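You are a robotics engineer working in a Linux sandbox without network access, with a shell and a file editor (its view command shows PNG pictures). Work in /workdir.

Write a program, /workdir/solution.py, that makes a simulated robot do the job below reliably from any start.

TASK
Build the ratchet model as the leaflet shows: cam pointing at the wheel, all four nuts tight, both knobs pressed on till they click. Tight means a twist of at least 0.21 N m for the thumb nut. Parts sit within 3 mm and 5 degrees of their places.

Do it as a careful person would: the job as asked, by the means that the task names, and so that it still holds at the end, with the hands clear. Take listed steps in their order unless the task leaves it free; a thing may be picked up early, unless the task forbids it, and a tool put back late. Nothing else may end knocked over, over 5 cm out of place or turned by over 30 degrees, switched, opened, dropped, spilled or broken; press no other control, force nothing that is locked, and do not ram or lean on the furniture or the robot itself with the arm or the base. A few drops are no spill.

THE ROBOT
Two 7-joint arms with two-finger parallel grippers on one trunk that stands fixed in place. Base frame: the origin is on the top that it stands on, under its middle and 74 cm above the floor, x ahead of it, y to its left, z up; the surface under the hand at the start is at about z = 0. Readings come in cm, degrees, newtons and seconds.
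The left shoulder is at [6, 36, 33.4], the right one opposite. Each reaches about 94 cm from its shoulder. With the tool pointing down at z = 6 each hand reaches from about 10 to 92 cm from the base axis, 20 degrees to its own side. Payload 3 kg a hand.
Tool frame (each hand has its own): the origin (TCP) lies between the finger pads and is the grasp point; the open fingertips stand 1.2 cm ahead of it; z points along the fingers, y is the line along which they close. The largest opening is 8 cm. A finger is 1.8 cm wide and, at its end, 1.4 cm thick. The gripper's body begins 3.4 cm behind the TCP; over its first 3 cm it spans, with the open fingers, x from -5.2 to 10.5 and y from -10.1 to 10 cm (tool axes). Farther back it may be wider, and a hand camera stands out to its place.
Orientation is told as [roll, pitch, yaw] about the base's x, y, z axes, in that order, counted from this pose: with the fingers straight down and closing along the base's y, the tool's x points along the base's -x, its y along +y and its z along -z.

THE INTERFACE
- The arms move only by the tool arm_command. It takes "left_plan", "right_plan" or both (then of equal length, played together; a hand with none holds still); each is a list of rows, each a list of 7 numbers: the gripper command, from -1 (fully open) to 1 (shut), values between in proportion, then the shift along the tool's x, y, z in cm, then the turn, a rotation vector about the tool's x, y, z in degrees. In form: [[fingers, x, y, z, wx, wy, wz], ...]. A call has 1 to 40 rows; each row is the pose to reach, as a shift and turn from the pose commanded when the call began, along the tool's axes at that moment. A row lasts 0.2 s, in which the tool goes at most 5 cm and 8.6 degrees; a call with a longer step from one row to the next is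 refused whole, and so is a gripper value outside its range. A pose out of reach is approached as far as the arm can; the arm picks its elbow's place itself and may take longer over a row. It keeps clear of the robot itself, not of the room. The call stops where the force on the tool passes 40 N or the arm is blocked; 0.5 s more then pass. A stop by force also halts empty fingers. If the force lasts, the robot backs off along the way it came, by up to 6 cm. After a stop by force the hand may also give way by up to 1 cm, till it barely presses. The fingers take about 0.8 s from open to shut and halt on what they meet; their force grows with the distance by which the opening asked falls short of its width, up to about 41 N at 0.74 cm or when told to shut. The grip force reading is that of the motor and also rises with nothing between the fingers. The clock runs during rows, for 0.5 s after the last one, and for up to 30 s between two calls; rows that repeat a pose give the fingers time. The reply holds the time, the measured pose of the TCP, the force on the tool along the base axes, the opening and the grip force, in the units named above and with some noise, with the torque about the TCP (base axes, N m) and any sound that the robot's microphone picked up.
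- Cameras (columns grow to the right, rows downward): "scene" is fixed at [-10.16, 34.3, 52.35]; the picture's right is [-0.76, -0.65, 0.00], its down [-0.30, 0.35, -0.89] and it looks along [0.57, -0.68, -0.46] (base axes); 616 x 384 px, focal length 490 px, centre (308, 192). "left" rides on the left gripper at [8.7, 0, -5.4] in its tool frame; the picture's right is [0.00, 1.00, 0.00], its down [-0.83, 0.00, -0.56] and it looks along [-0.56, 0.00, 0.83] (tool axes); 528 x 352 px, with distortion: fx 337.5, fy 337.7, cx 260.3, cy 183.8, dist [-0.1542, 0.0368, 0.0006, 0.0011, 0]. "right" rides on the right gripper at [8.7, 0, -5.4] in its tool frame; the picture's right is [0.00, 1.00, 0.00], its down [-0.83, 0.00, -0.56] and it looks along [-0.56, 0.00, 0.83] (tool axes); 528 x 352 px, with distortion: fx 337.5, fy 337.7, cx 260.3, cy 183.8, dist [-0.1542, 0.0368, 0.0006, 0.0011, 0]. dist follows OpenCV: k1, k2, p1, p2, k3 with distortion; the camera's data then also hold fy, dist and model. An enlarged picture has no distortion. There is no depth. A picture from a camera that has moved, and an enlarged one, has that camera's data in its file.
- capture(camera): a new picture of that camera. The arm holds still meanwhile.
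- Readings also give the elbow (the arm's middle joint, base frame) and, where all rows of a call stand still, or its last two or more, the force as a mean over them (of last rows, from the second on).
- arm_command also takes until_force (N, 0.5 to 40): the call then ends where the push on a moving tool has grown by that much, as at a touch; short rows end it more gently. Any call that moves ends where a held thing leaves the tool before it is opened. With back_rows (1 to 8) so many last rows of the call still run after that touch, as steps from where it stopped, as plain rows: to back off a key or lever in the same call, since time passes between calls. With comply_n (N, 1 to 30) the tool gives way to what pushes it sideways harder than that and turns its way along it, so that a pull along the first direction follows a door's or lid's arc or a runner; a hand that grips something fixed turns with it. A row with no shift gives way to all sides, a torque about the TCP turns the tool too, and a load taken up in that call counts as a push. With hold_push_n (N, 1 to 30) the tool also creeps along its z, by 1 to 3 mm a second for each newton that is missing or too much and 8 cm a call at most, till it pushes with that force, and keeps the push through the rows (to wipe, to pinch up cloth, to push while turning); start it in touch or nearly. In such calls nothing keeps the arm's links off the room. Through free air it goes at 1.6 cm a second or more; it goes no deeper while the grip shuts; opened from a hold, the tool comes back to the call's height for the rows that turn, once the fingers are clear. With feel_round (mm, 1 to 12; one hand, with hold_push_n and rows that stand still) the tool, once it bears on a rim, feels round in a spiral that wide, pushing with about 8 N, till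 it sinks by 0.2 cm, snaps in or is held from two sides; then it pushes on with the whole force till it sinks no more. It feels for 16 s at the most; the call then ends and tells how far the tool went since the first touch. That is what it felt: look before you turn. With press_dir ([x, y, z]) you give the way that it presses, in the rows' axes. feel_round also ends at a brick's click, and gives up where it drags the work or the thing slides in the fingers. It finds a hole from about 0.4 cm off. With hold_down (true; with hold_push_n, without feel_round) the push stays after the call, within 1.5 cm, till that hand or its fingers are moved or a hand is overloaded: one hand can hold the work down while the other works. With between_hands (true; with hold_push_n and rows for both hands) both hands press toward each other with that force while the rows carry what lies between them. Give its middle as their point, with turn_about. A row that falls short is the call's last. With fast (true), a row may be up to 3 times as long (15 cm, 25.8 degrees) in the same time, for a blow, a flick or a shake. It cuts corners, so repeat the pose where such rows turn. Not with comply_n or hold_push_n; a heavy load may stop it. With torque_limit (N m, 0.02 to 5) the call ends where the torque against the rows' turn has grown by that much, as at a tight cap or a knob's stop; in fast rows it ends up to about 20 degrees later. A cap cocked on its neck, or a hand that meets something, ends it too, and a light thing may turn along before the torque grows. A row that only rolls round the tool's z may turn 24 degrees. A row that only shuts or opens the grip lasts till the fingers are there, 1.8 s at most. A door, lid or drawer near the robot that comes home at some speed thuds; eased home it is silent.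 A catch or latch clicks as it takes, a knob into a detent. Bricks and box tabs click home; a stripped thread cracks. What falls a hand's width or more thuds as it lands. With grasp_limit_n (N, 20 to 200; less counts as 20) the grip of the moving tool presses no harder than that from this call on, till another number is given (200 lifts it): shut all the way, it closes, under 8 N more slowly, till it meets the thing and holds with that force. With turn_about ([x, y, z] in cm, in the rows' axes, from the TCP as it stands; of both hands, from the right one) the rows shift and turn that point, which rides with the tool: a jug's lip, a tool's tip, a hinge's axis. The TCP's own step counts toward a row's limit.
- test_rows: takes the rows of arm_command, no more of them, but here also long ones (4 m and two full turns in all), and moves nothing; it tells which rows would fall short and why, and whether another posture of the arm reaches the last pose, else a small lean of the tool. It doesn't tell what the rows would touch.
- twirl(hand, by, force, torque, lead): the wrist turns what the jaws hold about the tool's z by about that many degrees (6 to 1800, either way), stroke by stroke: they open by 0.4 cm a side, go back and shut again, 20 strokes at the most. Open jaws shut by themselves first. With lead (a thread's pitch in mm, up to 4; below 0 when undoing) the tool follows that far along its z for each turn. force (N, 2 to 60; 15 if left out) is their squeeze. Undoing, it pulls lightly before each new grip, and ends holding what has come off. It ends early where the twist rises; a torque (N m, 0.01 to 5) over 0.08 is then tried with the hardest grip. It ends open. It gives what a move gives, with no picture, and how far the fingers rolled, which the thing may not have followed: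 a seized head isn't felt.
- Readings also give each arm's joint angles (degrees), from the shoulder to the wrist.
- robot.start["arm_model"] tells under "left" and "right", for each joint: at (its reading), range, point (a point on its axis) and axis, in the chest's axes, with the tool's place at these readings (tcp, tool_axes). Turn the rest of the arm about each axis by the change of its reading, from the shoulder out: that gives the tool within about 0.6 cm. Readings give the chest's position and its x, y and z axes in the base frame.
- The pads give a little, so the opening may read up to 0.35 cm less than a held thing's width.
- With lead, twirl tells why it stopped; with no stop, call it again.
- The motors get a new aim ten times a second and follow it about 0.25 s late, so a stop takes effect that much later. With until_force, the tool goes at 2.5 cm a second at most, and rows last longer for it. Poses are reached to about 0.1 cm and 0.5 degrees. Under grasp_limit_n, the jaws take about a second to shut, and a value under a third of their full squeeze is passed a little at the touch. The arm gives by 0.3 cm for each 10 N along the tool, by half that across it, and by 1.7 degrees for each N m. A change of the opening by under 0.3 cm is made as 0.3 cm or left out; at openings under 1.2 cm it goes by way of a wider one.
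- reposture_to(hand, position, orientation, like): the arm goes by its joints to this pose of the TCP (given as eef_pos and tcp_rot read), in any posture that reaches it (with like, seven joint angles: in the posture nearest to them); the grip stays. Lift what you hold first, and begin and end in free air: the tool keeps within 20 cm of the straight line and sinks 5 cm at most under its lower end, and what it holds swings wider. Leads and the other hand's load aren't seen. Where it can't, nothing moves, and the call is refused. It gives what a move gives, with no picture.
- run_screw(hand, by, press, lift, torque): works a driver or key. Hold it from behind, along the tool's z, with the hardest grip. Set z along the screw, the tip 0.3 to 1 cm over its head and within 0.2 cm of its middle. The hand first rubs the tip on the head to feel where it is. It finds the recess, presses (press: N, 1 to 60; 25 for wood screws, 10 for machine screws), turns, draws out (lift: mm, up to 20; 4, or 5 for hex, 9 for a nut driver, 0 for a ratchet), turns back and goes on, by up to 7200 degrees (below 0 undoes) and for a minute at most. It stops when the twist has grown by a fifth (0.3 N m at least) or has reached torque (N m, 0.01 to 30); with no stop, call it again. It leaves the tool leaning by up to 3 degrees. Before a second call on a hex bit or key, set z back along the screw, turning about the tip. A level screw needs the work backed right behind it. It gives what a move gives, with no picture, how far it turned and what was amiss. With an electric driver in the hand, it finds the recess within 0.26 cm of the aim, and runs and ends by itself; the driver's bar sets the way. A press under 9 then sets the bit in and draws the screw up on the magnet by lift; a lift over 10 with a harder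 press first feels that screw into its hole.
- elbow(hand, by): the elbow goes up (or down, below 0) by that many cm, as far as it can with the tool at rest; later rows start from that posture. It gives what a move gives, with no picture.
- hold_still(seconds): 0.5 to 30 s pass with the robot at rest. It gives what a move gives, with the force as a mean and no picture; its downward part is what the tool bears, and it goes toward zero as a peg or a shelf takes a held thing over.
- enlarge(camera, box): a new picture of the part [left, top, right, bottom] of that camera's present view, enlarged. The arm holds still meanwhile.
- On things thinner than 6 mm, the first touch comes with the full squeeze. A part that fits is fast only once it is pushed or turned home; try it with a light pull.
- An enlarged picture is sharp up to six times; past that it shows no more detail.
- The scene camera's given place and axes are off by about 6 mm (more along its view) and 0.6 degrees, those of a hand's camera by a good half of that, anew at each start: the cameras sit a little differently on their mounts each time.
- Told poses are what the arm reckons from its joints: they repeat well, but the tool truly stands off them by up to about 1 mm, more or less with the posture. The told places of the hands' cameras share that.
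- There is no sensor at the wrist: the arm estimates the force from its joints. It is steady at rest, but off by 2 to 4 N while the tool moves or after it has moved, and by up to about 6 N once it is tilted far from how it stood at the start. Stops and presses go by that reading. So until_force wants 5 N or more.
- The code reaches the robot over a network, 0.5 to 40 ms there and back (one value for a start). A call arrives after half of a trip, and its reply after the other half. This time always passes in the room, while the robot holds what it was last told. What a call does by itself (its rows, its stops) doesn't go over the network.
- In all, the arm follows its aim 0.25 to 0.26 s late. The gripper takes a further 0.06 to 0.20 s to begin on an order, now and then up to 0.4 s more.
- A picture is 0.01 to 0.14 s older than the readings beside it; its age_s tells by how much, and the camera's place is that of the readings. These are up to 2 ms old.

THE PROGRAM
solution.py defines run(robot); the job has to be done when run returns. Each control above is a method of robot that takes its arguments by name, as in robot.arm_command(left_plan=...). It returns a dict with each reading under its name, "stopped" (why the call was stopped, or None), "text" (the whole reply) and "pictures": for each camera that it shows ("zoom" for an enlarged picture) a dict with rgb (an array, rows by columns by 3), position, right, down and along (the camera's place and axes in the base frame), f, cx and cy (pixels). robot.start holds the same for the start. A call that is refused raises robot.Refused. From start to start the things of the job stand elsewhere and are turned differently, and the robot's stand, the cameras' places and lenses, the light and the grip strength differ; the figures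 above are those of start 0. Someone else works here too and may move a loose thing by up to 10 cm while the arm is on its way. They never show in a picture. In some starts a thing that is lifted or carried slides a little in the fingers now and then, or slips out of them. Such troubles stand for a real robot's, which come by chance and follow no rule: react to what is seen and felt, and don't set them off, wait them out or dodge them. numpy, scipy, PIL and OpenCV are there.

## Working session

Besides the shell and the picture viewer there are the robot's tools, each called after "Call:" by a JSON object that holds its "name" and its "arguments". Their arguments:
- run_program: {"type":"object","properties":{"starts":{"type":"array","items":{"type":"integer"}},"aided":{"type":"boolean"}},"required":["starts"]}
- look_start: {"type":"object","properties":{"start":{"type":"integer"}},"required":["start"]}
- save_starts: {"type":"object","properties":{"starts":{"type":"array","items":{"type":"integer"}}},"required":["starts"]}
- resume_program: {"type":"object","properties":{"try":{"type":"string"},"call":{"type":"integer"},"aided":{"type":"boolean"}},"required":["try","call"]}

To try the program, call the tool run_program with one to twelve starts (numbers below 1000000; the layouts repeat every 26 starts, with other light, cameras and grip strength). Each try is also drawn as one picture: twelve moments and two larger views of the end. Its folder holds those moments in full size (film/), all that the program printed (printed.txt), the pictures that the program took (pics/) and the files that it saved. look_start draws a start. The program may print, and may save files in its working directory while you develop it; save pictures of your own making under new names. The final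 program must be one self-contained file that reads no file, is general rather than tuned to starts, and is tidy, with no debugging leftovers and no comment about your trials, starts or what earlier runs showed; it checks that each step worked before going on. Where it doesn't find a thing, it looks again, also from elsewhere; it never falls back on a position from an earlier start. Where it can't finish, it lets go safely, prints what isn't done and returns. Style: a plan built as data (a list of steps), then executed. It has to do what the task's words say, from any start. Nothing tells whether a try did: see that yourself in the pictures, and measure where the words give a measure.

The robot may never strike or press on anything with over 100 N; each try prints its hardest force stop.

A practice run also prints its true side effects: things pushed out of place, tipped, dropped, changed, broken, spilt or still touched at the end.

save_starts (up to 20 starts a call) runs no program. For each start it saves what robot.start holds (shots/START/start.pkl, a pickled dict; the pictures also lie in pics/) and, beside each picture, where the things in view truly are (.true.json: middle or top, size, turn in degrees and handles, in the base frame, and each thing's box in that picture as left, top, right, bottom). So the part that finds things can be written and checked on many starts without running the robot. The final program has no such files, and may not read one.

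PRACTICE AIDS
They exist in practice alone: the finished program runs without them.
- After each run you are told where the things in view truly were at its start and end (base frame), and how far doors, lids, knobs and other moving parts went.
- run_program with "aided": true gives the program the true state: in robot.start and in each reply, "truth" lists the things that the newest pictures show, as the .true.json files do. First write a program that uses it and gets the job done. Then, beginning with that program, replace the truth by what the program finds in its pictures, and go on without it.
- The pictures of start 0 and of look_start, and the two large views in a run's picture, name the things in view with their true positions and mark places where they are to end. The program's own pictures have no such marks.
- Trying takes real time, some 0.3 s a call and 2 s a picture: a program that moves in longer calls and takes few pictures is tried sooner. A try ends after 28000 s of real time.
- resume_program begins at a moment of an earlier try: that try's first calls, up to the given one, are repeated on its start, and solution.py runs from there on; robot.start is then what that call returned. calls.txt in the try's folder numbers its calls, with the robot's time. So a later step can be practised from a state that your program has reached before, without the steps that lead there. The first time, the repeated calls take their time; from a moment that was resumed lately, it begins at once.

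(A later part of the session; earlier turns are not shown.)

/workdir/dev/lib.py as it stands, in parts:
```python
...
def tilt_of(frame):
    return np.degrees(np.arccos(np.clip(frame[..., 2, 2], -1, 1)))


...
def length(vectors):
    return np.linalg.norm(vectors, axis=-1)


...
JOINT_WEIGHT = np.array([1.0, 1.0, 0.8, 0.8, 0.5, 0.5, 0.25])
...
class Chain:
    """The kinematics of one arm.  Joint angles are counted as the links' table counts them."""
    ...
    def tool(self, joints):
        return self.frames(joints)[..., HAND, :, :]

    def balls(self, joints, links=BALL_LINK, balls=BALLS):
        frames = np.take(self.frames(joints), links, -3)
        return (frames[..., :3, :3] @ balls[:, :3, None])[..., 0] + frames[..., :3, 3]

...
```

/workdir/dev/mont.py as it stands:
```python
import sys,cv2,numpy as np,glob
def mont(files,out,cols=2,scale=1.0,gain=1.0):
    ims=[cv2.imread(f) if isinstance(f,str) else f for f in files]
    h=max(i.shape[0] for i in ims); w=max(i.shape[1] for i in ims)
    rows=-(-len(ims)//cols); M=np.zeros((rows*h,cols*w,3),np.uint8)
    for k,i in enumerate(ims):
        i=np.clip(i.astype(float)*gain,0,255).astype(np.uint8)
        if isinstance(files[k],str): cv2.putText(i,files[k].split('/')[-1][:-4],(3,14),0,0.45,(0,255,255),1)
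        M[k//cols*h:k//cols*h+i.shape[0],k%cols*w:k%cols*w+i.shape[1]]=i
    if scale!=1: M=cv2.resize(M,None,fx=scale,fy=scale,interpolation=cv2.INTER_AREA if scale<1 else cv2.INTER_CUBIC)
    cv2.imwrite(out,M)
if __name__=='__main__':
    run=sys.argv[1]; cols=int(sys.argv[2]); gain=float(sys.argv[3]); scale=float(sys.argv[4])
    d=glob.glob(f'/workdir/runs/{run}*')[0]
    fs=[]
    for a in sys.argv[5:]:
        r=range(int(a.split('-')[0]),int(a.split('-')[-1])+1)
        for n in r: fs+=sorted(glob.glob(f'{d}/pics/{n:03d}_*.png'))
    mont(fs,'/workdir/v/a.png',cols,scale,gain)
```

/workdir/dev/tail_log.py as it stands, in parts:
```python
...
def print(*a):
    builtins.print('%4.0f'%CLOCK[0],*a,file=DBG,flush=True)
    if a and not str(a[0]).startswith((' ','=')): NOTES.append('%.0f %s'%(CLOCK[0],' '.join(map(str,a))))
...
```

```bash
cd /workdir/dev; cat > _a.py <<'E'
import pickle,glob,numpy as np
from lib import *
np.set_printoptions(suppress=True,precision=0,linewidth=200)
bad=[]
for f in sorted(glob.glob('/workdir/runs/073_*/log.pkl')):
    L=pickle.load(open(f,'rb'))['legs']
    for side,t0,t1,q,g,e,o,w,load in L:
        c=Chain(side); d=length(c.balls(e)-c.balls(g)).max()
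        bad.append((d,f[18:25],side,t0,t1-t0,q,g,e,length(c.balls(q)-c.balls(g)).max()))
d=np.array([b[0] for b in bad]); print([(t,int((d>t).sum())) for t in (.5,1,2,3,5,8,12)])
for b in sorted(bad,key=lambda b:-b[0])[:22]: print('%.1f'%b[0],b[1][5:],b[2][0],'%.0f %.1f'%(b[3],b[4]),b[5],b[6],(b[7]-b[6]))
E
OMP_NUM_THREADS=1 python3 _a.py; cd ..; sed -n 484,497p runs/073_start71/dbg.txt | cut -c1-150; n=$(grep -n "== step 22" runs/073_start71/dbg.txt | cut -d: -f1); head -$n runs/073_start71/dbg.txt | grep -n -E "nut.*(slip|not|left)|SOUND" | tail; cat src/3_room.py
```

```text
[(0.5, 755), (1, 317), (2, 102), (3, 40), (5, 6), (8, 5), (12, 3)]
39.3 71 r 4837 1.9 [-125.  -51.  -44. -121.   56.  120.  -31.] [-105.  -73.    2. -118.   43.  166.   -5.] [ -0.  17. -38.   2.  -1. -49.  -9.]
23.2 71 r 4817 2.4 [ -41.  -30.   37. -130.    7.   49.  120.] [-69. -61.   9. -71.  19.  51.  71.] [ 63.  19.  19.   0. -43.  -2.  44.]
16.0 71 r 4819 2.7 [ -6. -42.  28. -71. -23.  50. 115.] [-110.  -70.    5. -101.   -4.   79.   87.] [ 36.   5.   6.   2. -24.  -8.  23.]
9.7 71 r 4830 6.8 [-154.  -64.  -32. -170.    2.   80.   56.] [-110.  -65.  -46. -123.   38.  132.  -21.] [-15.  14.   2.   2.  19. -12. -11.]
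9.6 73 r 455 2.3 [  0. -45.   0. -95.  -0.  60.  45.] [   1.  -36.  -11. -103.  -40.   96.   14.] [ 31.  -5. -12.   2. -17. -13.   9.]
5.1 61 r 490 1.0 [  86.   91.  -87. -164.   58.   82.  -34.] [  83.   95.  -82. -171.   62.   84.  -44.] [-1. -8. -3. -1. -4.  7.  3.]
5.0 69 r 1647 1.9 [ -21.    0.   -8. -153.  -78.  181.   51.] [  18.   -0.  -52. -153. -106.  189.   61.] [-41.  -0.  41.  -2.   7.  -0.  -7.]
4.7 70 r 1161 0.9 [ -84.   11.   89. -153.  144.  203. -138.] [ -71.    7.   66. -156.  162.  202. -162.] [-13.   7.  19.  -3. -18.   2.  22.]
3.8 65 r 869 1.2 [ -93.    7.   77. -149.  150.  204. -156.] [ -99.   11.   90. -153.  157.  209. -161.] [ -1.   8.   5.  -2. -14.   3.  16.]
3.8 69 r 367 2.2 [ -54.  -45.   47. -168.   49.  113.   27.] [ -80.  -86.   68. -168.   68.   89.  -39.] [ 3.  6. -2. -0. -3.  6.  2.]
3.8 65 r 543 1.7 [  -9.  -80.   62. -164.   60.   93.   65.] [  -6.  -64.   32. -129.   31.   74.   54.] [ 7.  4. -2. -1. -3.  3.  5.]
3.7 61 r 401 1.0 [ -79.  -73.  100. -164.   50.   90.  -19.] [ -80.  -88.   97. -167.   55.   75.  -25.] [-0.  6. -2. -1. -2.  5.  3.]
3.7 69 r 1645 1.8 [ -19.    1.   -5. -153.  -54.  172.   44.] [   9.    0.  -38. -153.  -80.  181.   52.] [-30.  -0.  30.  -0.   2.  -0.  -2.]
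3.6 65 r 626 0.8 [ -11.  -85.   82. -168.   81.   93.   46.] [ -11.  -90.   88. -168.   88.   89.   46.] [ 0.  6. -1.  0. -2.  6.  0.]
3.6 65 r 909 1.7 [ -48.   -1.   35. -158. -112.  199. -100.] [ -16.   -1.    9. -157. -155.  208.  -81.] [-29.  -0.  29.  -0.   1.   0.  -1.]
3.5 65 r 1455 1.1 [  42.   10.  -71. -152. -158.  207.  140.] [  46.    8.  -68. -153. -161.  205.  150.] [ 11.   6. -15.  -2.  15.   2. -17.]
3.5 61 r 415 2.4 [ -80.  -82.   95. -169.   53.   80.  -21.] [ -85.  -81.   80. -147.   40.   65.  -13.] [ 1.  6. -1. -1. -2.  4.  4.]
3.5 67 r 552 3.5 [  23.  -12.   -0. -155.  -31.  176.  -14.] [ -21.  -94.   84. -168.   85.   85.  -59.] [ 1.  6. -1. -0. -2.  6.  1.]
3.5 61 r 373 3.1 [ -17.   -3.   -1. -159.   -0.  156.  -17.] [ -25.    1.   40. -157.   76.  182.  -67.] [ 29.  -0. -29.   0.   1.  -1.  -1.]
3.5 71 r 4827 2.1 [-153.  -38.  -37. -163.   20.   92.  106.] [-159.  -61.  -27. -170.    5.   79.   51.] [ 5. -2. -6. -0. -3.  0.  5.]
3.4 71 r 3143 2.4 [ -30.   -6.   29. -140.  -77.  140.    6.] [   3.    1.    3. -151.  -41.  106.   39.] [-28.   0.  28.   0.  -1.  -0.   1.]
3.4 73 r 321 2.3 [ -33.    8.   14. -129.  138.  207.   -8.] [   6.   -2.  -18. -146.  132.  197.  -48.] [-28.   0.  28.   1.   3.  -0.  -3.]
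3042    275 inspect thumb nut [22.63 32.38  2.1  85.49] d [ 0.12  1.79  0.1  85.49] 0.41/1.00 T [16.3, 1.3, 6.6] -9.0 t0
3065    276 inspect thumb nut [ 39.71 -52.84   0.96  79.47] d [ 0.95  0.56 -1.04 79.47] 0.36/1.00 T [13.5, -10.4, 6.6] 13.0 t0
3077    277 inspect thumb nut [ 43.9  -52.83   0.62  80.52] d [ 1.88  0.56 -1.38 80.52] 0.37/0.96 T [33.8, -3.0, 6.6] -175.0 t0
3089    278 inspect thumb nut [ 45.06 -52.61   1.56 106.48] d [  0.67   0.78  -0.44 106.48] 0.44/0.89 T [33.8, -3.0, 6.6] -175.0 t0
3107    279 inspect thumb nut [ 37.11 -53.93   2.5  -94.02] d [  1.02  -0.75   0.5  -94.02] 0.34/1.00 T [13.5, -10.4, 6.6] 13.0 t0
3119    280 inspect thumb nut [ 48.53 -52.47   0.88  40.92] d [ 1.33  0.93 -1.12 40.92] 0.48/0.86 T [33.8, -3.0, 6.6] -175.0 t0
3132    281 inspect thumb nut [ 23.35 -53.16   1.03  -9.64] d [-1.49  0.15 -0.97 -9.64] 0.34/1.00 T [13.5, -10.4, 6.6] 13.0 t0
3153    282 inspect thumb nut [ 31.19 -53.83   2.81 -91.45] d [ -1.5   -0.36   0.81 -91.45] 0.32/1.00 T [13.5, -10.4, 6.6] 13.0 t0
3162    283 inspect thumb nut [ 23.05 -53.44   0.52   2.49] d [ 0.47  0.38 -1.48  2.49] 0.34/1.00 T [13.5, -10.4, 6.6] 13.0 t0
3181    284 inspect thumb nut [ 25.7  -52.3    3.19  95.85] d [-1.4   1.29  1.19 95.85] 0.38/1.00 T [13.5, -10.4, 6.6] 13.0 t0
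3191    285 inspect thumb nut [ 54.64 -54.4    1.91 -89.59] d [ -1.45  -1.01  -0.09 -89.59] 0.45/1.00 T [33.8, -3.0, 6.6] -175.0 t0
3202    286 inspect thumb nut [ 19.97 -52.98   1.17  71.56] d [ 0.9   1.12 -0.83 71.56] 0.60/0.89 T [13.5, -10.4, 6.6] 13.0 t0
3202 put the thumb nut on stud 4: the thumb nut cannot be brought to its place
3255    287 inspect thumb nut [ 43.69 -52.65   1.99  80.49] d [ 1.54  0.74 -0.01 80.49] 0.37/1.00 T [33.8, -3.0, 6.6] -175.0 t0
245: 990    SOUND : thud
247: 990    SOUND : thud
259:1090    SOUND : thud
261:1090    SOUND : thud
325:1308    SOUND : thud
327:1308    SOUND : thud
328:1308 put the thumb nut on stud 1: the thumb nut slipped out of the fingers
329:1312    SOUND : thud, thud
330:1312    SOUND : thud, thud


# ---------------------------------------------------------------- what the arms must keep clear of

CORNER, CELL, CELLS = np.array([-10.0, -100.0]), 0.25, (360, 600)    # the map of the table
TALLEST = 28.0      # nothing on the table is taken to be higher
WALL_GAP = 1.5      # from the table's edge to the wall
RAIL_HEIGHT, RAIL_DEPTH = 21.0, 1.2    # from about this height on, a rail may stand out from the wall


def balls_along(start, end, radius, count):
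    return [(*point, radius) for point in np.linspace(start, end, count)]


MAST = np.array([(0, 0, 1.2, 5.2)] + [(x, y, 9.8, 1.3) for x in (6, 4, 2, 0, -3, -6) for y in (-1.6, 1.6)]
                + balls_along((-0.4, -0.3, 5), (-16, 0, 79), 3.3, 26))


def cell_of(points):
    return (np.asarray(points)[..., :2] - CORNER) / CELL


def at_cells(grid, points):
    cells = np.clip(np.rint(cell_of(points)).astype(int), 0, np.array(CELLS) - 1)
    return grid[cells[..., 0], cells[..., 1]]


def grown(grid, by):
    size = 2 * int(round(by / CELL)) + 1
    return cv2.dilate(grid, cv2.getStructuringElement(cv2.MORPH_ELLIPSE, (size, size)))


def fill(image, pixels, value):
    """Paint the convex hull of some pixels."""
    return cv2.fillConvexPoly(image, cv2.convexHull(np.int32(np.clip(pixels, -9999, 9999) * 16)), value, shift=4)


def outline_mask(thing, prism):
    """The cells of the map over which one prism of a thing stands, and the height of its top."""
    corners = carry(thing.frame, prism.corners())
    return fill(np.zeros(CELLS, np.uint8), cell_of(corners)[:, ::-1], 1), corners[:, 2].max()


class Room:
    """Walls, the fixed things on the table and the parts, as far as they have been seen."""

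    def __init__(self):
        self.walls = []    # the table's edges along them: (unit normal towards the robot, offset)
        self.fixtures = np.full(CELLS, TALLEST, np.float32)
        self.things = []
        self.random = np.random.default_rng(0)
        self.update()

    def heights(self, without=()):
        grid = self.fixtures.copy()
        for thing in self.things:
            for prism in thing.kind.prisms if thing not in without else ():
                if prism.high > prism.low:
                    mask, top = outline_mask(thing, prism)
                    grid = np.maximum(grid, mask * np.float32(top))
        return grid

    def update(self, without=()):
        """Work out, in cubes of 1 cm, how far every point is from what stands on the table."""
        coarse = grown(self.heights(without), 0.5)[::4, ::4]
        self.distances = ndimage.distance_transform_edt(np.arange(45) > coarse[..., None] + 0.4)

    def to_table(self, points):
        index = np.concatenate([points[..., :2] - CORNER, points[..., 2:]], -1)
        inside = ndimage.map_coordinates(self.distances, np.moveaxis(index, -1, 0), order=1, mode="nearest")
        return inside + np.maximum(points[..., 2] - 44, 0) + np.minimum(points[..., 2], 0)

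    def to_walls(self, points):
        edges = np.min([points[..., :2] @ normal - offset for normal, offset in self.walls], axis=0)
        return edges + WALL_GAP - RAIL_DEPTH * (points[..., 2] > RAIL_HEIGHT)
```

```bash
cd /workdir; grep -h -B4 "LEG" runs/068_start26/dbg.txt runs/071_start55/dbg.txt | cut -c1-260; grep -l LEG runs/0[5-7]*/dbg.txt; ls -d runs/0[5-7]* | wc -l; sed -n 318,345p runs/073_start71/dbg.txt | cut -c1-150
```

```text
1340    194 grasp thumb nut [ 43.28 -78.57   0.01  -0.05] d [ 0.02 -0.03  0.01  1.29] 0.99/1.00 T [38.9, -50.7, 6.6] 70.0 t0
1343    width 2.72 42.2
1351    STOP stopped (right hand): the arm was blocked; the commanded pose is now the measured one
1351    STOP stopped (right hand): the arm was blocked; the commanded pose is now the measured one
1351    LEG right [ -47.   -7.   18. -120.   20.  126.   99.] [ -18.  -21.   44. -120.  -31.  164.  -18.] at [-32.  20.  32. -71. -12.  73.  63.] tool [ 64.36 -44.68  47.46] F [-0.8  0.7 -0.9] gap -2.8 other [  74.  -25.    1. -110.    0.   85.   -0.]
--
 401    75 grasp cam [  26.24   14.04   -0.   -146.37] d [ 0.02 -0.01  0.02 -0.35] 0.91/0.73 T [26.8, 14.3, 2.9] -147.0 t0
 404    width 1.14 25.8
 412    STOP stopped (right hand): the arm was blocked (forearm on something outside); the commanded pose is now the measur
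 412    STOP stopped (right hand): the arm was blocked (forearm on something outside); the commanded pose is now the measur
 412    LEG right [  52.   15.   15. -129.   -6.  144.   24.] [  28.  -70.   19. -162.  106.  124.  133.] at [  60.  -60.    3. -159.   97.  150.  126.] tool [20.89 -0.7  54.84] F [2.2 0.2 1. ] gap -1.8 other [  76.  -25.   -1. -110.   -0.   85.    0.]
runs/062_start3/dbg.txt
runs/068_start26/dbg.txt
runs/071_start55/dbg.txt
runs/073_start71/dbg.txt
147
1284 == step 16 put the thumb nut on stud 1
1284   take thumb nut right lean 0 lift [ 5.2  -2.99 10.5 ] cost 34/34 
1292    186 hover thumb nut [ 26.72 -29.43  -0.    10.17] d [-0.14  0.02 -0.   -4.95] 0.89/0.86 T [26.8, -29.4, 0.8] -100.0 t0
1298    187 grasp thumb nut [ 26.73 -29.38  -0.02  13.82] d [ 0.01  0.05 -0.01 -1.3 ] 0.97/0.91 T [26.8, -29.4, 0.8] -100.0 t0
1301    width 2.7 29.9
1303    REF [  63.   10.  -61. -150. -159.  206. -122.] -> [  47.   11.  -18. -145.  -36.  206.  -94.] [50.  -0.3 22.9] guard 6.8>17.3 w 2.7
1308    STOP stopped (right hand): the held thing left the tool; the commanded pose is now the measured one
1308    SOUND : thud
1308    STOP stopped (right hand): the held thing left the tool; the commanded pose is now the measured one
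1308    SOUND : thud
1308 put the thumb nut on stud 1: the thumb nut slipped out of the fingers
1312    SOUND : thud, thud
1312    SOUND : thud, thud
1354    188 inspect thumb nut [ 25.41  32.71   2.21 -39.02] d [ -0.3    2.14   0.21 -39.02] 0.45/0.97 T [36.4, -31.2, 0.8] -86.0 t0
1366    189 inspect thumb nut [ 22.6   32.73   1.45 -24.24] d [ -0.23   2.14  -0.55 -24.24] 0.43/1.00 T [36.4, -31.2, 0.8] -86.0 t0
1396    190 inspect thumb nut [ 36.52 -31.19  -0.04 -13.07] d [ -0.47   0.    -2.04 -13.07] 0.89/0.60 T [36.4, -31.2, 0.8] -86.0 t0
1412    191 inspect thumb nut [ 51.13 -43.49   0.01   2.74] d [ 0.06 -0.02 -1.99  2.74] 0.96/0.75 T [51.2, -43.5, 0.8] -58.0 t0
1424    192 inspect thumb nut [ 31.86 -15.24   8.84 177.55] d [  5.8   -0.55   6.84 177.55] 0.42/0.72 T [36.4, -31.2, 0.8] -86.0 t0
1444    193 inspect thumb nut [ 22.72 -55.36   1.46 172.34] d [ -1.01  -2.58  -0.54 172.34] 0.09/1.00 T [36.8, -42.6, 0.8] 96.0 t0
1452    194 inspect thumb nut [ 16.1  -53.16   0.87  93.67] d [-1.87 -0.43 -1.13 93.67] 0.51/1.00 T [36.8, -42.6, 0.8] 96.0 t0
1460    195 inspect thumb nut [ 23.92 -52.7    5.75 121.21] d [  2.18   0.11   3.75 121.21] 0.50/0.83 T [36.8, -42.6, 0.8] 96.0 t0
1503    196 inspect thumb nut [ 35.48 -52.42   1.92 113.98] d [ -1.36   1.02  -0.08 113.98] 0.44/0.85 T [36.8, -42.6, 0.8] 96.0 t0
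1516    197 inspect thumb nut [ 43.47 -52.42   2.73  81.65] d [ 0.65  0.96  0.73 81.65] 0.40/1.00 T [51.2, -43.5, 0.8] -58.0 t0
1528    198 inspect thumb nut [ 21.07 -53.8    5.03  37.48] d [ 0.72 -0.08  3.03 37.48] 0.40/1.00 T [36.8, -42.6, 0.8] 96.0 t0
1547    199 inspect thumb nut [ 50.11 -54.49   0.97 -89.74] d [  1.78  -1.08  -1.03 -89.74] 0.39/1.00 T [51.2, -43.5, 0.8] -58.0 t0
1559    200 inspect thumb nut [ 32.58 -54.5    1.32 -91.62] d [ -1.45  -1.02  -0.68 -91.62] 0.37/1.00 T [36.8, -42.6, 0.8] 96.0 t0
1570   take thumb nut right lean 0 lift [ 0.   0.  10.5] cost 26/38 
1578    201 hover thumb nut [ 36.45 -31.15  -0.    22.95] d [-0.07  0.05 -0.   -6.76] 0.98/1.00 T [36.4, -31.2, 0.8] -86.0 t0
```

```bash
cd /workdir; sed -n 1,215p src/8_planner.py
```

```text
# ---------------------------------------------------------------- ways to take a thing and to put it down

CARRY_HEIGHT = 10.5    # of a part's underside above the table: clear of the studs and shafts
# ways out from a grasp, as (across the closing line, up); the later ones serve where there is no room for the first
LIFTS = (*((across, CARRY_HEIGHT) for across in (0, 6, -6, 3, -3, 10)), (0, 5), (8, 7), (-8, 7))
LEANS = (0, 12, -12, 24, -22, 36, -30, 45, 52, 58)
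CRAMPED = 115    # a way that costs more is taken only if no lean gives a cheaper one


@dataclass
class Approach:
    """A pose at which the hand works, and the posture in free air from which the arm goes straight to it."""
    tool: np.ndarray
    joints: np.ndarray
    hover: np.ndarray
    lift: np.ndarray
    opening: float
    cost: float

    @property
    def height(self):
        """Of the tool in free air."""
        return self.tool[2, 3] + self.lift[2]


@dataclass
class Way:
    """One hold that serves both to take a thing and to put it down.  A rough one turns the thing as it shuts."""
    arm: Arm
    thing: Thing
    take: Approach
    put: Approach
    rough: bool = False


def finger_depth(lean):
    """How far below the TCP the fingers reach when the tool leans about the closing line."""
    return FINGERTIP * np.cos(np.radians(lean)) + 0.9 * np.abs(np.sin(np.radians(lean)))


def grip_for(kind, yaw, lean):
    """The tool's pose in a part's frame, with the fingertips at their height."""
    return upright(0, 0, kind.tips + finger_depth(lean), yaw) @ pose(axes=turn("y", lean) @ FINGERS_DOWN)


def turned_round(kind, frame):
    """The poses that are as good as this one for a part of this kind."""
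    return [frame] if kind.closing else [frame @ upright(0, 0, 0, yaw) for yaw in range(0, 360, 15)]


def stances(arms, leans):
    """Pairs of an arm and a lean: upright before leaning, the first arm before the second."""
    return sorted(itertools.product(arms, leans), key=lambda pair: abs(pair[1]) + 20 * arms.index(pair[0]))


def lifts_from(frame):
    """Straight ways up from a part's place: to the height of carrying, or for a high place to a little less."""
    return [(0, CARRY_HEIGHT - less - frame[2, 3]) for less in ((0, 1, 1.8) if frame[2, 3] > 5 else (0,))]


def release_opening(kind):
    return kind.width + 0.45


class Planner:
    """Finds ways for a hand to come down on one thing and on the place where it is to go."""

    def __init__(self, room, thing):
        room.update([thing])
        self.room, self.thing, self.kind = room, thing, thing.kind
        self.others = [other for other in room.things if other is not thing]
        self.feet = np.vstack([GUARDS[GUARD_LINK == 0] + (x, y, 0.1, 0) for x, y in SHOULDERS.values()])
        self.near, self.wide = grown(room.fixtures, 0.25), grown(room.fixtures, 1)

    def hand_costs(self, tools, opening, also=()):
        """For each tool pose: 0 where the hand has room, more where it is cramped, inf where it does not fit."""
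        hand = guards_at(opening)[GUARD_LINK == HAND]

        def costs_of(tools):
            points = carry(tools, hand_points(opening))
            walls = self.room.to_walls(points).min(1)
            if length(tools[:, :2, 3]).min() < 25:
                walls = np.minimum(walls, 0.5 + ball_gaps(points, np.zeros(points.shape[1]), MAST[:22, :3], MAST[:22, 3]))
            near, wide = ((points[..., 2] - at_cells(heights, points)).min(1) for heights in (self.near, self.wide))
            gaps = np.where((walls < 0.6) | (near < 0.15), 0, to_shoulder(tools).clip(None, 1))
            for thing in (*self.others, *also):
                close = (gaps > 0.15) & (length(tools[:, :2, 3] - thing.frame[:2, 3]) < thing.kind.extent + 16)
                gaps[close] = np.minimum(gaps[close], thing.clearance(points[close]).min(1))
            return np.where(gaps > 0.15, 10.0 * (walls < 1.6) + 10.0 * (wide < 0.15) + 20 * (1 - gaps), np.inf)

        def to_shoulder(tools):
            return ball_gaps(carry(tools, hand[:, :3]), hand[:, 3], self.feet[:, :3], self.feet[:, 3]) - 0.1

        tools = np.reshape(tools, (-1, 4, 4))
        costs, free = np.full(len(tools), np.inf), in_pieces(to_shoulder, tools, 2000) > 0.15
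        costs[free] = in_pieces(costs_of, tools[free], 72)
        return costs

    def approaches(self, arm, tools, openings, lifts, also=(), extra_costs=0):
        """Ways to reach any of some tool poses from above, the cheap ones first."""
        tools = np.array(tools)
        fits = np.array([self.hand_costs(tools, opening, also) + 4 * rank for rank, opening in enumerate(openings)]) + extra_costs
        for failed in arm.failed:
            unlike = np.abs((tools - failed) * (2, 2, 2, 0.3)).max((1, 2))
            fits += np.where(unlike > 0.2, 20 * (1 - unlike).clip(0), np.inf)
        order = np.argsort(fits.min(0))[:np.isfinite(fits.min(0)).sum()]
        for batch in (order[start:start + 24] for start in range(0, min(len(order), 720), 24)):
            postures = [arm.chain.postures(tool) for tool in tools[batch]]
            joints, which = np.vstack(postures), np.repeat(batch, list(map(len, postures)))
            roomy = arm.roomy(joints)
            joints, which = joints[roomy], which[roomy]
            for rank, (across, up) in enumerate(lifts if roomy.any() else ()):
                shifts = across * np.cross(tools[which, :3, 1], (0, 0, 1)) + (0, 0, up)
                hovers, costs = arm.rises(joints, shifts)
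                costs = costs + fits.min(0)[which] + 8 * rank
                bests = (np.where(which == index, costs, np.inf).argmin() for index in set(which[costs < np.inf]))
                for k in sorted(bests, key=lambda k: costs[k]):
                    tool, opening = tools[which[k]], openings[fits[:, which[k]].argmin()]
                    steps = np.outer((0.12, 0.25, 0.45, 0.7, 1), shifts[k])
                    if self.hand_costs(pose(steps) @ tool, opening, also).max() < np.inf and (not across or self.clears(steps)):
                        yield Approach(tool, joints[k], hovers[k], shifts[k], opening, costs[k])

    def clears(self, shifts):
        """Whether the thing, so shifted, stays clear of the others."""
        points = carry(self.thing.frame, self.kind.corners) + shifts[:, None]
        return all(thing.clearance(points).min() > 0.4 for thing in self.others)

    def puts(self, arm, grip, goals, facing=None):
        """Ways to bring the thing to any of some goals; with the camera towards a point, if one is given."""
        tools = np.array([frame @ grip for goal in goals for frame in turned_round(self.kind, goal)])
        costs = 0 if facing is None else 10 + (tools[:, :2, 0] * (facing - tools[:, :2, 3])).sum(1)
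        return self.approaches(arm, tools, [release_opening(self.kind)], lifts_from(goals[0]), (), costs)

    def ways(self, arms, start, goals, leans=LEANS, facing=None):
        """Proper holds that take the thing from a pose to any of some goals, best first."""
        kind, openings = self.kind, (self.kind.width + 1.6, self.kind.width + 0.8)
        for yaws in [kind.closing] if kind.closing else [(0,), (5, 10)]:
            found = []
            for arm, lean in stances(arms, leans):
                for rank, grip in enumerate(grip_for(kind, yaw, lean) for yaw in yaws):
                    tools = [frame @ grip for frame in turned_round(kind, start)]
                    takes = self.approaches(arm, tools, openings, LIFTS, [Thing(kind, start)], kind.penalty * rank)
                    takes = list(itertools.islice(takes, 3))
                    put = first(self.puts(arm, grip, goals, None if kind.closing else facing)) if takes else None
                    found += [Way(arm, self.thing, take, put) for take in takes if put]
                found.sort(key=lambda way: way.take.cost + way.put.cost)
                while found and found[0].take.cost + found[0].put.cost < CRAMPED:
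                    yield found.pop(0)
            yield from found

    def sweep(self, arm):
        """An upright hold on a round thing from which the hand can turn far, and how far it can."""
        grip, opening, angles = grip_for(self.kind, 0, 0), self.kind.width + 0.8, np.arange(-155.0, 156, 5)
        tools, options = [frame @ grip for frame in turned_round(self.kind, self.thing.frame)], []
        for approach in self.approaches(arm, tools, [opening], lifts_from(self.thing.frame)):
            turns = angles[angles >= approach.joints[6]] - approach.joints[6]
            joints = approach.joints + turns[:, None] * np.eye(7)[6]
            free = arm.gap(joints, working=True, other=arm.other.rest) > 0.7
            free &= self.hand_costs(arm.chain.tool(joints), opening) < np.inf
            stroke = turns[np.logical_and.accumulate(free)].max(initial=0)
            options += [(approach.cost + 6000 / stroke, approach, stroke)] if stroke > 60 else []
        return min(options, key=lambda option: option[0], default=None)

    def pinches(self, headings, count=30000):
        """Holds picked at random on the thing as it lies: the tool poses, the points pinched, and how poor each hold is."""
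        kind, frame, random = self.kind, self.thing.frame, self.room.random
        leans, heights = random.uniform(-42, 62, count), random.uniform(0.4, kind.height - 0.35, count)
        axes = turn("yz", np.c_[leans, random.choice(headings, count)]) @ FINGERS_DOWN
        anchors = carry(frame, np.c_[random.choice(kind.spine, count), np.zeros(count), heights])
        offsets = random.uniform((-0.7, -3, -0.3), (0.7, 3, 0.9), (count, 3))
        offsets[::2, 1] = 0
        places = anchors - (axes @ offsets[..., None])[..., 0]
        places[:, 2] = np.maximum(places[:, 2], lowest(frame, kind.corners).clip(0) + 0.22 + finger_depth(leans))
        across, aside, ahead = ((anchors - places)[:, None] @ axes)[:, 0].T
        inside = np.minimum(0.9 - np.abs(across), FINGERTIP - ahead)    # how far within the pads the point lies
        widths = in_pieces(lambda lines: np.ptp(lines @ kind.corners.T, axis=1), axes[:, :, 1] @ frame[:3, :3], 2000)
        costs = (30 * (0.8 - inside).clip(0) + (2 + 2 * anchors[:, 2]) * np.abs(aside) + 0.1 * np.abs(leans)
                 + 2 * length(anchors - self.thing.centre) + 2 * (widths - widths.min()))
        return pose(places, axes)[inside > 0.25], anchors[inside > 0.25], costs[inside > 0.25]

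    def rough_ways(self, arms, spots, headings=range(360), swing=0):
        """Holds at any turn and off the middle: the shutting fingers pull the thing in.

        On the way to one of the spots it may be swung about the closing line, towards upright."""
        (tools, anchors, costs), random = self.pinches(headings), self.room.random
        swings = random.choice((1, -1), len(tools)) * swing * random.uniform(0.85, 1, len(tools))
        swung = pose(axes=Rotation.from_rotvec(tools[:, :3, 1] * swings[:, None], degrees=True).as_matrix()) @ pose(-anchors)
        ends, frames = swung @ tools, swung @ self.thing.frame
        ends[:, :3, 3] -= ends[:, :3, 1] * (ends[:, :3, 1] * ends[:, :3, 3]).sum(1)[:, None]
        ends[:, 2, 3] -= in_pieces(lambda some: lowest(some, self.kind.corners), frames, 2000)
        drops = (0.2 - in_pieces(lowest_of_hand, ends, 2000)).clip(0)
        ends[:, 2, 3] += drops
        askew = np.abs(tilt_of(frames) - (tilt_of(self.thing.frame) - swing))
        costs = costs + 20 * drops + askew
        good = np.flatnonzero((drops < 0.7) & (askew < 15) & ((costs < 42) | (not swing)))
        good = good[in_pieces(lowest_of_hand, tools[good], 2000) > 0.15]
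        good = good[self.hand_costs(tools[good], 2.0) < np.inf]
        tools, ends, costs = tools[good], ends[good], costs[good]
        for arm in arms if len(good) else ():
            for take in itertools.islice(self.approaches(arm, tools, (3.2, 4.5, 6.2, OPEN), LIFTS, [self.thing], costs), 8):
                end = ends[np.abs(tools - take.tool).sum((1, 2)).argmin()]
                puts = (put for spot in spots for put in self.approaches(
                    arm, [upright(*spot, yaw) @ end for yaw in range(0, 360, 15)], [max(take.opening, 4.5)], LIFTS[:1]))
                yield from (Way(arm, self.thing, take, put, rough=True) for put in itertools.islice(puts, 1))

    def rightings(self, arms):
        """Holds that take a toppled thing to a free spot and turn it towards upright, or at least get it into the open."""
        frame, spots = self.thing.frame, list(self.free_spots(arms))
        tilt = tilt_of(frame)
        if tilt < 35:
            yield from self.ways(arms, frame, [upright(*spot, yaw) for spot in spots[:3] for yaw in range(0, 360, 60)])
        if tilt < 150:
            heading = np.degrees(np.arctan2(frame[1, 2], frame[0, 2]))
```

```bash
cd /workdir; grep -H "slipped out" runs/06[5-9]*/dbg.txt runs/07*/dbg.txt | sed 's/runs.//; s/.dbg.txt//; s/ out of the fingers//; s/put the.*: the//' | tr '\n' ';'; echo; ls -d runs/06[5-9]* runs/07* | wc -l; cd dev; cat > _a.py <<'E'
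import pickle,glob,numpy as np
from lib import *
np.set_printoptions(suppress=True,precision=1,linewidth=200)
rows=[]
for f in sorted(glob.glob('/workdir/runs/073_*/log.pkl')):
    L=pickle.load(open(f,'rb'))['legs']
    cur=None
    for side,t0,t1,q,g,e,o,w,load in L:
        if not load: cur=None; continue
        c=Chain(side); P=c.tool(np.linspace(q,e,12))[:,:3,3]
        if cur is None or cur['load']!=load or t0-cur['t']>8: cur=dict(load=load,t=t1,T=0,z=[],d=0,v=0,f=f[23:25],n=0,a=P[0]); rows.append(cur)
        cur['t']=t1; cur['T']+=min(t1-t0,5); cur['z']+=list(P[:,2]); cur['d']+=length(np.diff(P,axis=0)).sum(); cur['n']+=1; cur['b']=P[-1]
        cur['v']=max(cur['v'],length(np.diff(P,axis=0)).sum()/max(t1-t0-.5,.3))
A=np.array([(r['T'],max(r['z']),r['d'],length(r['a']-r['b']),r['v'],r['n']) for r in rows])
print(len(A)); print(np.percentile(A,[10,50,75,90,97,100],axis=0))
E
OMP_NUM_THREADS=1 python3 _a.py
```

```text
065_start40:1494  cover slipped;065_start44:1250  thumb nut slipped;065_start50:  95  bush slipped;065_start50: 210  green pawl slipped;065_start50: 352  green pawl slipped;065_start50: 683  red pawl slipped;068_start27: 680  cover slipped;068_start31: 910  spacer slipped;068_start36: 718  spacer slipped;068_start40: 749  spring block slipped;068_start46: 262 make room for the works: the purple knob slipped;068_start46: 554  cam slipped;068_start46: 849  cam slipped;068_start46:2073  thumb nut slipped;069_start41: 391  red pawl slipped;069_start52: 383  spring block slipped;069_start52:1260  thumb nut slipped;069_start56: 139  bush slipped;069_start56: 314  wheel slipped;069_start56: 542  spring block slipped;069_start59: 387  cam slipped;069_start59: 669  spacer slipped;069_start72: 378  wheel slipped;069_start72: 638  spring block slipped;071_start53: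 562  spacer slipped;071_start54: 155 make room for the works: the thumb nut slipped;071_start55: 314  red pawl slipped;071_start58: 162  wheel slipped;071_start58: 338  cam slipped;071_start58:1843  yellow knob slipped;071_start59: 610  thumb nut slipped;071_start59:1078  thumb nut slipped;071_start62: 596  spacer slipped;071_start62: 648  spacer slipped;071_start62:1545  thumb nut slipped;071_start72: 167 make room for the works: the bush slipped;073_start63: 226  thumb nut slipped;073_start63: 848  spacer slipped;073_start63:1789  thumb nut slipped;073_start65: 643  spacer slipped;073_start65: 821  spacer slipped;073_start71: 326  red pawl slipped;073_start71: 901  spacer slipped;073_start71: 990  spacer slipped;073_start71:1090  spacer slipped;073_start71:1308  thumb nut slipped;073_start74:1176  thumb nut slipped;
64
252
[[  2.1  12.4  14.4  11.    5.3   1. ]
 [  6.1  14.9  37.6  25.3  12.1   2. ]
 [  7.8  20.   54.8  33.2  16.2   4. ]
 [ 10.3  28.8  75.7  44.2  21.6   4.9]
 [ 13.   36.3  99.8  52.5  24.8   6. ]
 [ 15.9  57.4 138.1  64.3  33.5   8. ]]
```

```bash
cd /workdir/dev; cat > _a.py <<'E'
import pickle,glob,numpy as np
from lib import *
np.set_printoptions(suppress=True,precision=0,linewidth=200)
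rows=[]
for f in sorted(glob.glob('/workdir/runs/073_*/log.pkl')):
    L=pickle.load(open(f,'rb'))['legs']
    cur=None
    for side,t0,t1,q,g,e,o,w,load in L:
        if not load: cur=None; continue
        c=Chain(side); T=c.tool(np.linspace(q,e,12)); P=T[:,:3,3]
        if cur is None or cur['load']!=load or t0-cur['t']>8: cur=dict(load=load,t=t1,z=[],tilt=[],f=f[23:25],n=0,a=q,side=side,t0=t0); rows.append(cur)
        cur['t']=t1; cur['z']+=list(P[:,2]); cur['tilt']+=list(180-tilt_of(T)); cur['n']+=1; cur['b']=e
for k in ('thumb nut','spacer','bush','wheel','purple knob','cam','green pawl','spring block','cover'):
    R=[r for r in rows if r['load']==k]
    A=np.array([(max(r['z']),max(r['tilt'])-max(r['tilt'][0],r['tilt'][-1]),length((r['a']-r['b'])*JOINT_WEIGHT)) for r in R])
    print(k,len(R),*np.percentile(A,[50,75,90,100],axis=0).T)
for r in rows:
    if r['load']=='thumb nut' and max(r['z'])>21:
        c=Chain(r['side']); T=c.tool(np.linspace(r['a'],r['b'],20))
        print(r['f'],r['side'][0],'%.0f'%r['t0'],r['n'],r['a'],r['b'].round(),'z %.0f tilt %.0f | direct z %.0f..%.0f tilt %.0f'%(max(r['z']),max(r['tilt']),T[:,2,3].min(),T[:,2,3].max(),(180-tilt_of(T)).max()),T[0,:2,3],T[-1,:2,3])
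E
OMP_NUM_THREADS=1 python3 _a.py; grep -B7 -A3 "thumb nut slipped" ../runs/069_start52/dbg.txt | cut -c1-150
```

```text
thumb nut 54 [13. 16. 24. 51.] [ 0. 23. 40. 65.] [ 86. 139. 167. 204.]
spacer 57 [15. 22. 29. 47.] [ 2. 24. 34. 71.] [ 83. 113. 153. 240.]
bush 13 [14. 16. 27. 30.] [14. 27. 32. 33.] [ 96. 117. 135. 162.]
wheel 12 [15. 16. 18. 31.] [ 1.  5. 19. 41.] [ 57.  88. 148. 208.]
purple knob 16 [14. 21. 21. 29.] [ 1. 16. 35. 44.] [ 76. 105. 107. 118.]
cam 12 [18. 19. 25. 28.] [12. 16. 17. 19.] [ 96. 121. 166. 176.]
green pawl 15 [17. 19. 26. 32.] [13. 27. 50. 60.] [ 86. 113. 159. 196.]
spring block 31 [16. 21. 24. 33.] [10. 23. 31. 35.] [110. 145. 178. 232.]
cover 12 [15. 28. 36. 53.] [ 1. 38. 48. 54.] [ 77. 118. 133. 141.]
63 r 1366 4 [ -20.    3.   14. -154.   -2.  156. -129.] [ -57.   16.   95. -159.  143.  207. -123.] z 23 tilt 33 | direct z 10..12 tilt 19 [ 47. -40.] [ 27. -26.]
64 r 1374 4 [  44.   78.  -90. -164.   86.  102.    0.] [  24.   -5.   -1. -164.   -1.  159. -145.] z 22 tilt 32 | direct z 0..12 tilt 46 [ 18. -65.] [ 39. -22.]
65 r 1668 6 [ -44.   20.   -1. -126.    0.  146.   75.] [  87.    6.  -79. -156. -165.  204. -117.] z 51 tilt 66 | direct z 12..15 tilt 31 [ 45. -75.] [ 28. -31.]
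68 r 833 4 [  48.   14.  -44. -143. -159.  209.  -68.] [   7.   12.   44. -145.  162.  208. -126.] z 34 tilt 59 | direct z 12..24 tilt 51 [ 36. -31.] [ 26. -15.]
70 r 1348 7 [ -21.   12.  -73. -153. -155.  206.  -41.] [ -18.   12.   53. -147.  160.  207.  -17.] z 29 tilt 42 | direct z 12..20 tilt 45 [  7. -61.] [ 30. -23.]
71 r 1588 5 [  46.   14.  -42. -142. -160.  209.  -42.] [  20.   10.   60. -150.  160.  206.  -55.] z 24 tilt 51 | direct z 12..23 tilt 50 [ 36. -31.] [ 14. -11.]
71 r 1805 4 [  99.   78.  -90. -164.   87.  101.  -79.] [  66.   -1.    9. -159.    0.  158.  148.] z 23 tilt 37 | direct z -1..12 tilt 48 [ 37. -42.] [16.  1.]
74 r 755 4 [  69.   12.  -68. -151. -155.  207.  -22.] [ -12.   10.   51. -148.  163.  206. -137.] z 22 tilt 47 | direct z 12..21 tilt 46 [ 32. -32.] [ 28. -21.]
74 r 1168 2 [ 111.   47.  -99. -169.   72.  131.  113.] [  85.   -6.  -42. -125.   47.  136.   21.] z 38 tilt 42 | direct z 9..38 tilt 42 [ 35. -40.] [44.  8.]
74 r 1218 3 [  87.   29.  -23. -131.   16.  186.   55.] [   6.   12.  -12. -142.   16.  101.   51.] z 23 tilt 53 | direct z 6..12 tilt 53 [37. 17.] [ 35. -35.]
74 r 1331 7 [ -41.   12.   49. -146.  160.  207.   72.] [  37.   11.    6. -142.   -2.  152. -146.] z 37 tilt 43 | direct z 11..14 tilt 26 [ 35. -35.] [41. -4.]
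1243    184 hover thumb nut [ 42.55 -64.07  -0.   -10.49] d [ -0.01   0.08  -0.   -14.29] 0.90/1.00 T [42.6, -64.1, 0.8] -23.0 t0
1248    185 grasp thumb nut [ 42.55 -64.09  -0.01   4.31] d [-0.   -0.02 -0.01  0.51] 0.98/1.00 T [42.6, -64.1, 0.8] -23.0 t0
1252    width 2.74 30.4
1260    STOP stopped (right hand): the held thing left the tool; the commanded pose is now the measured one
1260    SOUND : thud
1260    STOP stopped (right hand): the held thing left the tool; the commanded pose is now the measured one
1260    SOUND : thud
1260 put the thumb nut on stud 3: the thumb nut slipped out of the fingers
1264    SOUND : thud, thud
1264    SOUND : thud, thud
1280    186 inspect thumb nut [  41.43  -36.5     1.21 -179.94] d [  -0.27    1.13   -0.79 -179.94] 0.40/0.90 T [40.0, -49.3, 6.6] 92.0 t0
```

```bash
cd /workdir; cat dev/off.py | head -40; sed -n 1,114p src/1_basics.py | grep -v '^$'
```

```text
import os,sys,time,pickle,glob,json,re; sys.path.insert(0,'/workdir/dev')
from lib import *
from mont import mont
np.set_printoptions(precision=2,suppress=True,linewidth=170)
class Obj: pass
def world(s):
    r=Obj(); r.start=pickle.load(open(f'/workdir/shots/{s%26}/start.pkl','rb')); r.Refused=RuntimeError
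    room=Room(); R=Arm(r,'right',room); L=Arm(r,'left',room); R.other,L.other=L,R
    return room,{'right':Camera(R),'left':Camera(L)}
def unpack(d,cams):
    v=View.__new__(View); v.camera=cams[d['side']]; v.tool=d['tool']; v.opening=d['opening']; v.joints=d['joints']; v.other_joints=d['other']
    v.rgb=cv2.imdecode(d['png'],1); v.size=np.array(v.rgb.shape[1::-1]); v.focal=d['focal']; v.middle=d['middle']
    return v
def survey(s):
    f=sorted(glob.glob(f'/workdir/runs/*_start{s}/survey.pkl'))[-1]
    room,cams=world(s)
    return room,cams,[[unpack(d,cams) for d in g] for g in pickle.load(open(f,'rb'))]
def bgr(v,gain=1): return np.clip(v.rgb[:,:,::-1]*float(gain),0,255).astype('u1').copy()
def truth(s):
    seen={}
    for f in glob.glob(f'/workdir/shots/{s%26}/pics/*.true.json'):
        d=json.load(open(f))
        for t in (d if isinstance(d,list) else d.get('things',d)): seen[(t['name'],tuple(t['centre']))]=t
    return list(seen.values())
def overlay(v,kind,frame,others=(),gain=1.3,k=1,reach=0.1):
    im=bgr(v,gain)
    if k!=1: im=cv2.resize(im,None,fx=k,fy=k,interpolation=cv2.INTER_CUBIC)
    e=find_edges(v,kind,frame,others,reach)
    if len(e.points)==0: return im
    ok=e.strong&(np.abs(e.misses(frame))<np.hypot(.05,1.2*e.scales))
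    for (u,w),o in zip((v.project(carry(frame,e.points))+.5)*k-.5,ok): cv2.circle(im,(int(round(u)),int(round(w))),1,(0,255,0) if o else (0,0,255),-1)
    return im
KN={k.name:k for k in KINDS}
def lastrun(s): return sorted(glob.glob(f'/workdir/runs/*_start{s}'))[-1]
def mapimg(s,D):
    room,cams,G=survey(s); top=0;n=0
    for g in G:
        a,seen=flatten(g,lambda v:v.smooth,MAP); top=top+a*seen[...,None]; n=n+seen
    im=np.clip(top/np.maximum(n,1)[...,None]*1.3,0,255)[...,::-1].astype('u1').copy()
    f=D['fixtures']>0; im[f]=im[f]*0.6+np.array([0,0,90])
"""Build the ratchet model as its leaflet shows.
The hand cameras survey the table and measure every part against its drawing; the arms move on paths
checked against what was seen.  The job itself is the list PLAN near the end of the file.
Lengths are in cm, angles in degrees, forces in N; a pose is a 4 x 4 matrix in the base frame.
"""
import itertools
from contextlib import suppress
from dataclasses import dataclass, replace
from functools import cache, cached_property, lru_cache
import cv2
import numpy as np
from scipy import ndimage
from scipy.spatial.transform import Rotation
class Trouble(Exception):
    """Something did not go as planned; the step may be tried again."""
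class Refusal(Trouble):
    """The arm cannot make a move."""
class Astray(Trouble):
    """A thing is not where it was thought to be."""
    def __init__(self, thing, words="is not where it was"):
        super().__init__(f"the {thing.kind.name} {words}")
        self.thing = thing
class Slipped(Astray):
    def __init__(self, thing):
        super().__init__(thing, "slipped out of the fingers")
# ---------------------------------------------------------------- poses
def pose(place=(0, 0, 0), axes=np.eye(3)):
    """A pose, or a stack of them, from places and axes."""
    result = np.zeros(np.broadcast_shapes(np.shape(place)[:-1], np.shape(axes)[:-2]) + (4, 4))
    result[..., :3, :3], result[..., :3, 3], result[..., 3, 3] = axes, place, 1
    return result
def turn(axis, degrees):
    return Rotation.from_euler(axis, degrees, degrees=True).as_matrix()
def upright(x, y, z=0.0, yaw=0.0):
    return pose((x, y, z), turn("z", yaw))
def screw(vector):
    """The pose made of a shift and a rotation vector."""
    return pose(vector[:3], Rotation.from_rotvec(vector[3:], degrees=True).as_matrix())
def unscrew(frame):
    return np.r_[frame[:3, 3], Rotation.from_matrix(frame[:3, :3]).as_rotvec(degrees=True)]
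def raised(frame, height):
    return pose((0, 0, height)) @ frame
def carry(frame, points):
    """Points given in a frame, or in each of a stack of frames, as seen from outside."""
    return np.asarray(points) @ np.swapaxes(frame[..., :3, :3], -1, -2) + (frame[:3, 3] if frame.ndim == 2 else frame[:, None, :3, 3])
def lowest(frame, points):
    """The height of the lowest of some points that are given in a frame, or in each of a stack of frames."""
    return (frame[..., 2, :3] @ points.T).min(-1) + frame[..., 2, 3]
def yaw_of(frame):
    return np.degrees(np.arctan2(frame[1, 0], frame[0, 0]))
def levelled(frame):
    return upright(*frame[:3, 3], yaw_of(frame))
def tilt_of(frame):
    return np.degrees(np.arccos(np.clip(frame[..., 2, 2], -1, 1)))
def wrapped(degrees):
    return (degrees + 180) % 360 - 180
def length(vectors):
    return np.linalg.norm(vectors, axis=-1)
def apart(a, b):
    """How far two poses lie from each other on the table."""
    return length(a[:2, 3] - b[:2, 3])
def first(items):
    return next(iter(items), None)
def in_pieces(function, items, size):
    """Apply a function that gives a number for each item to a long array, a piece at a time to save memory."""
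    return np.concatenate([np.zeros(0)] + [function(items[start:start + size]) for start in range(0, len(items), size)])
inverse = np.linalg.inv
FINGERS_DOWN = np.diag([-1.0, 1.0, -1.0])
```

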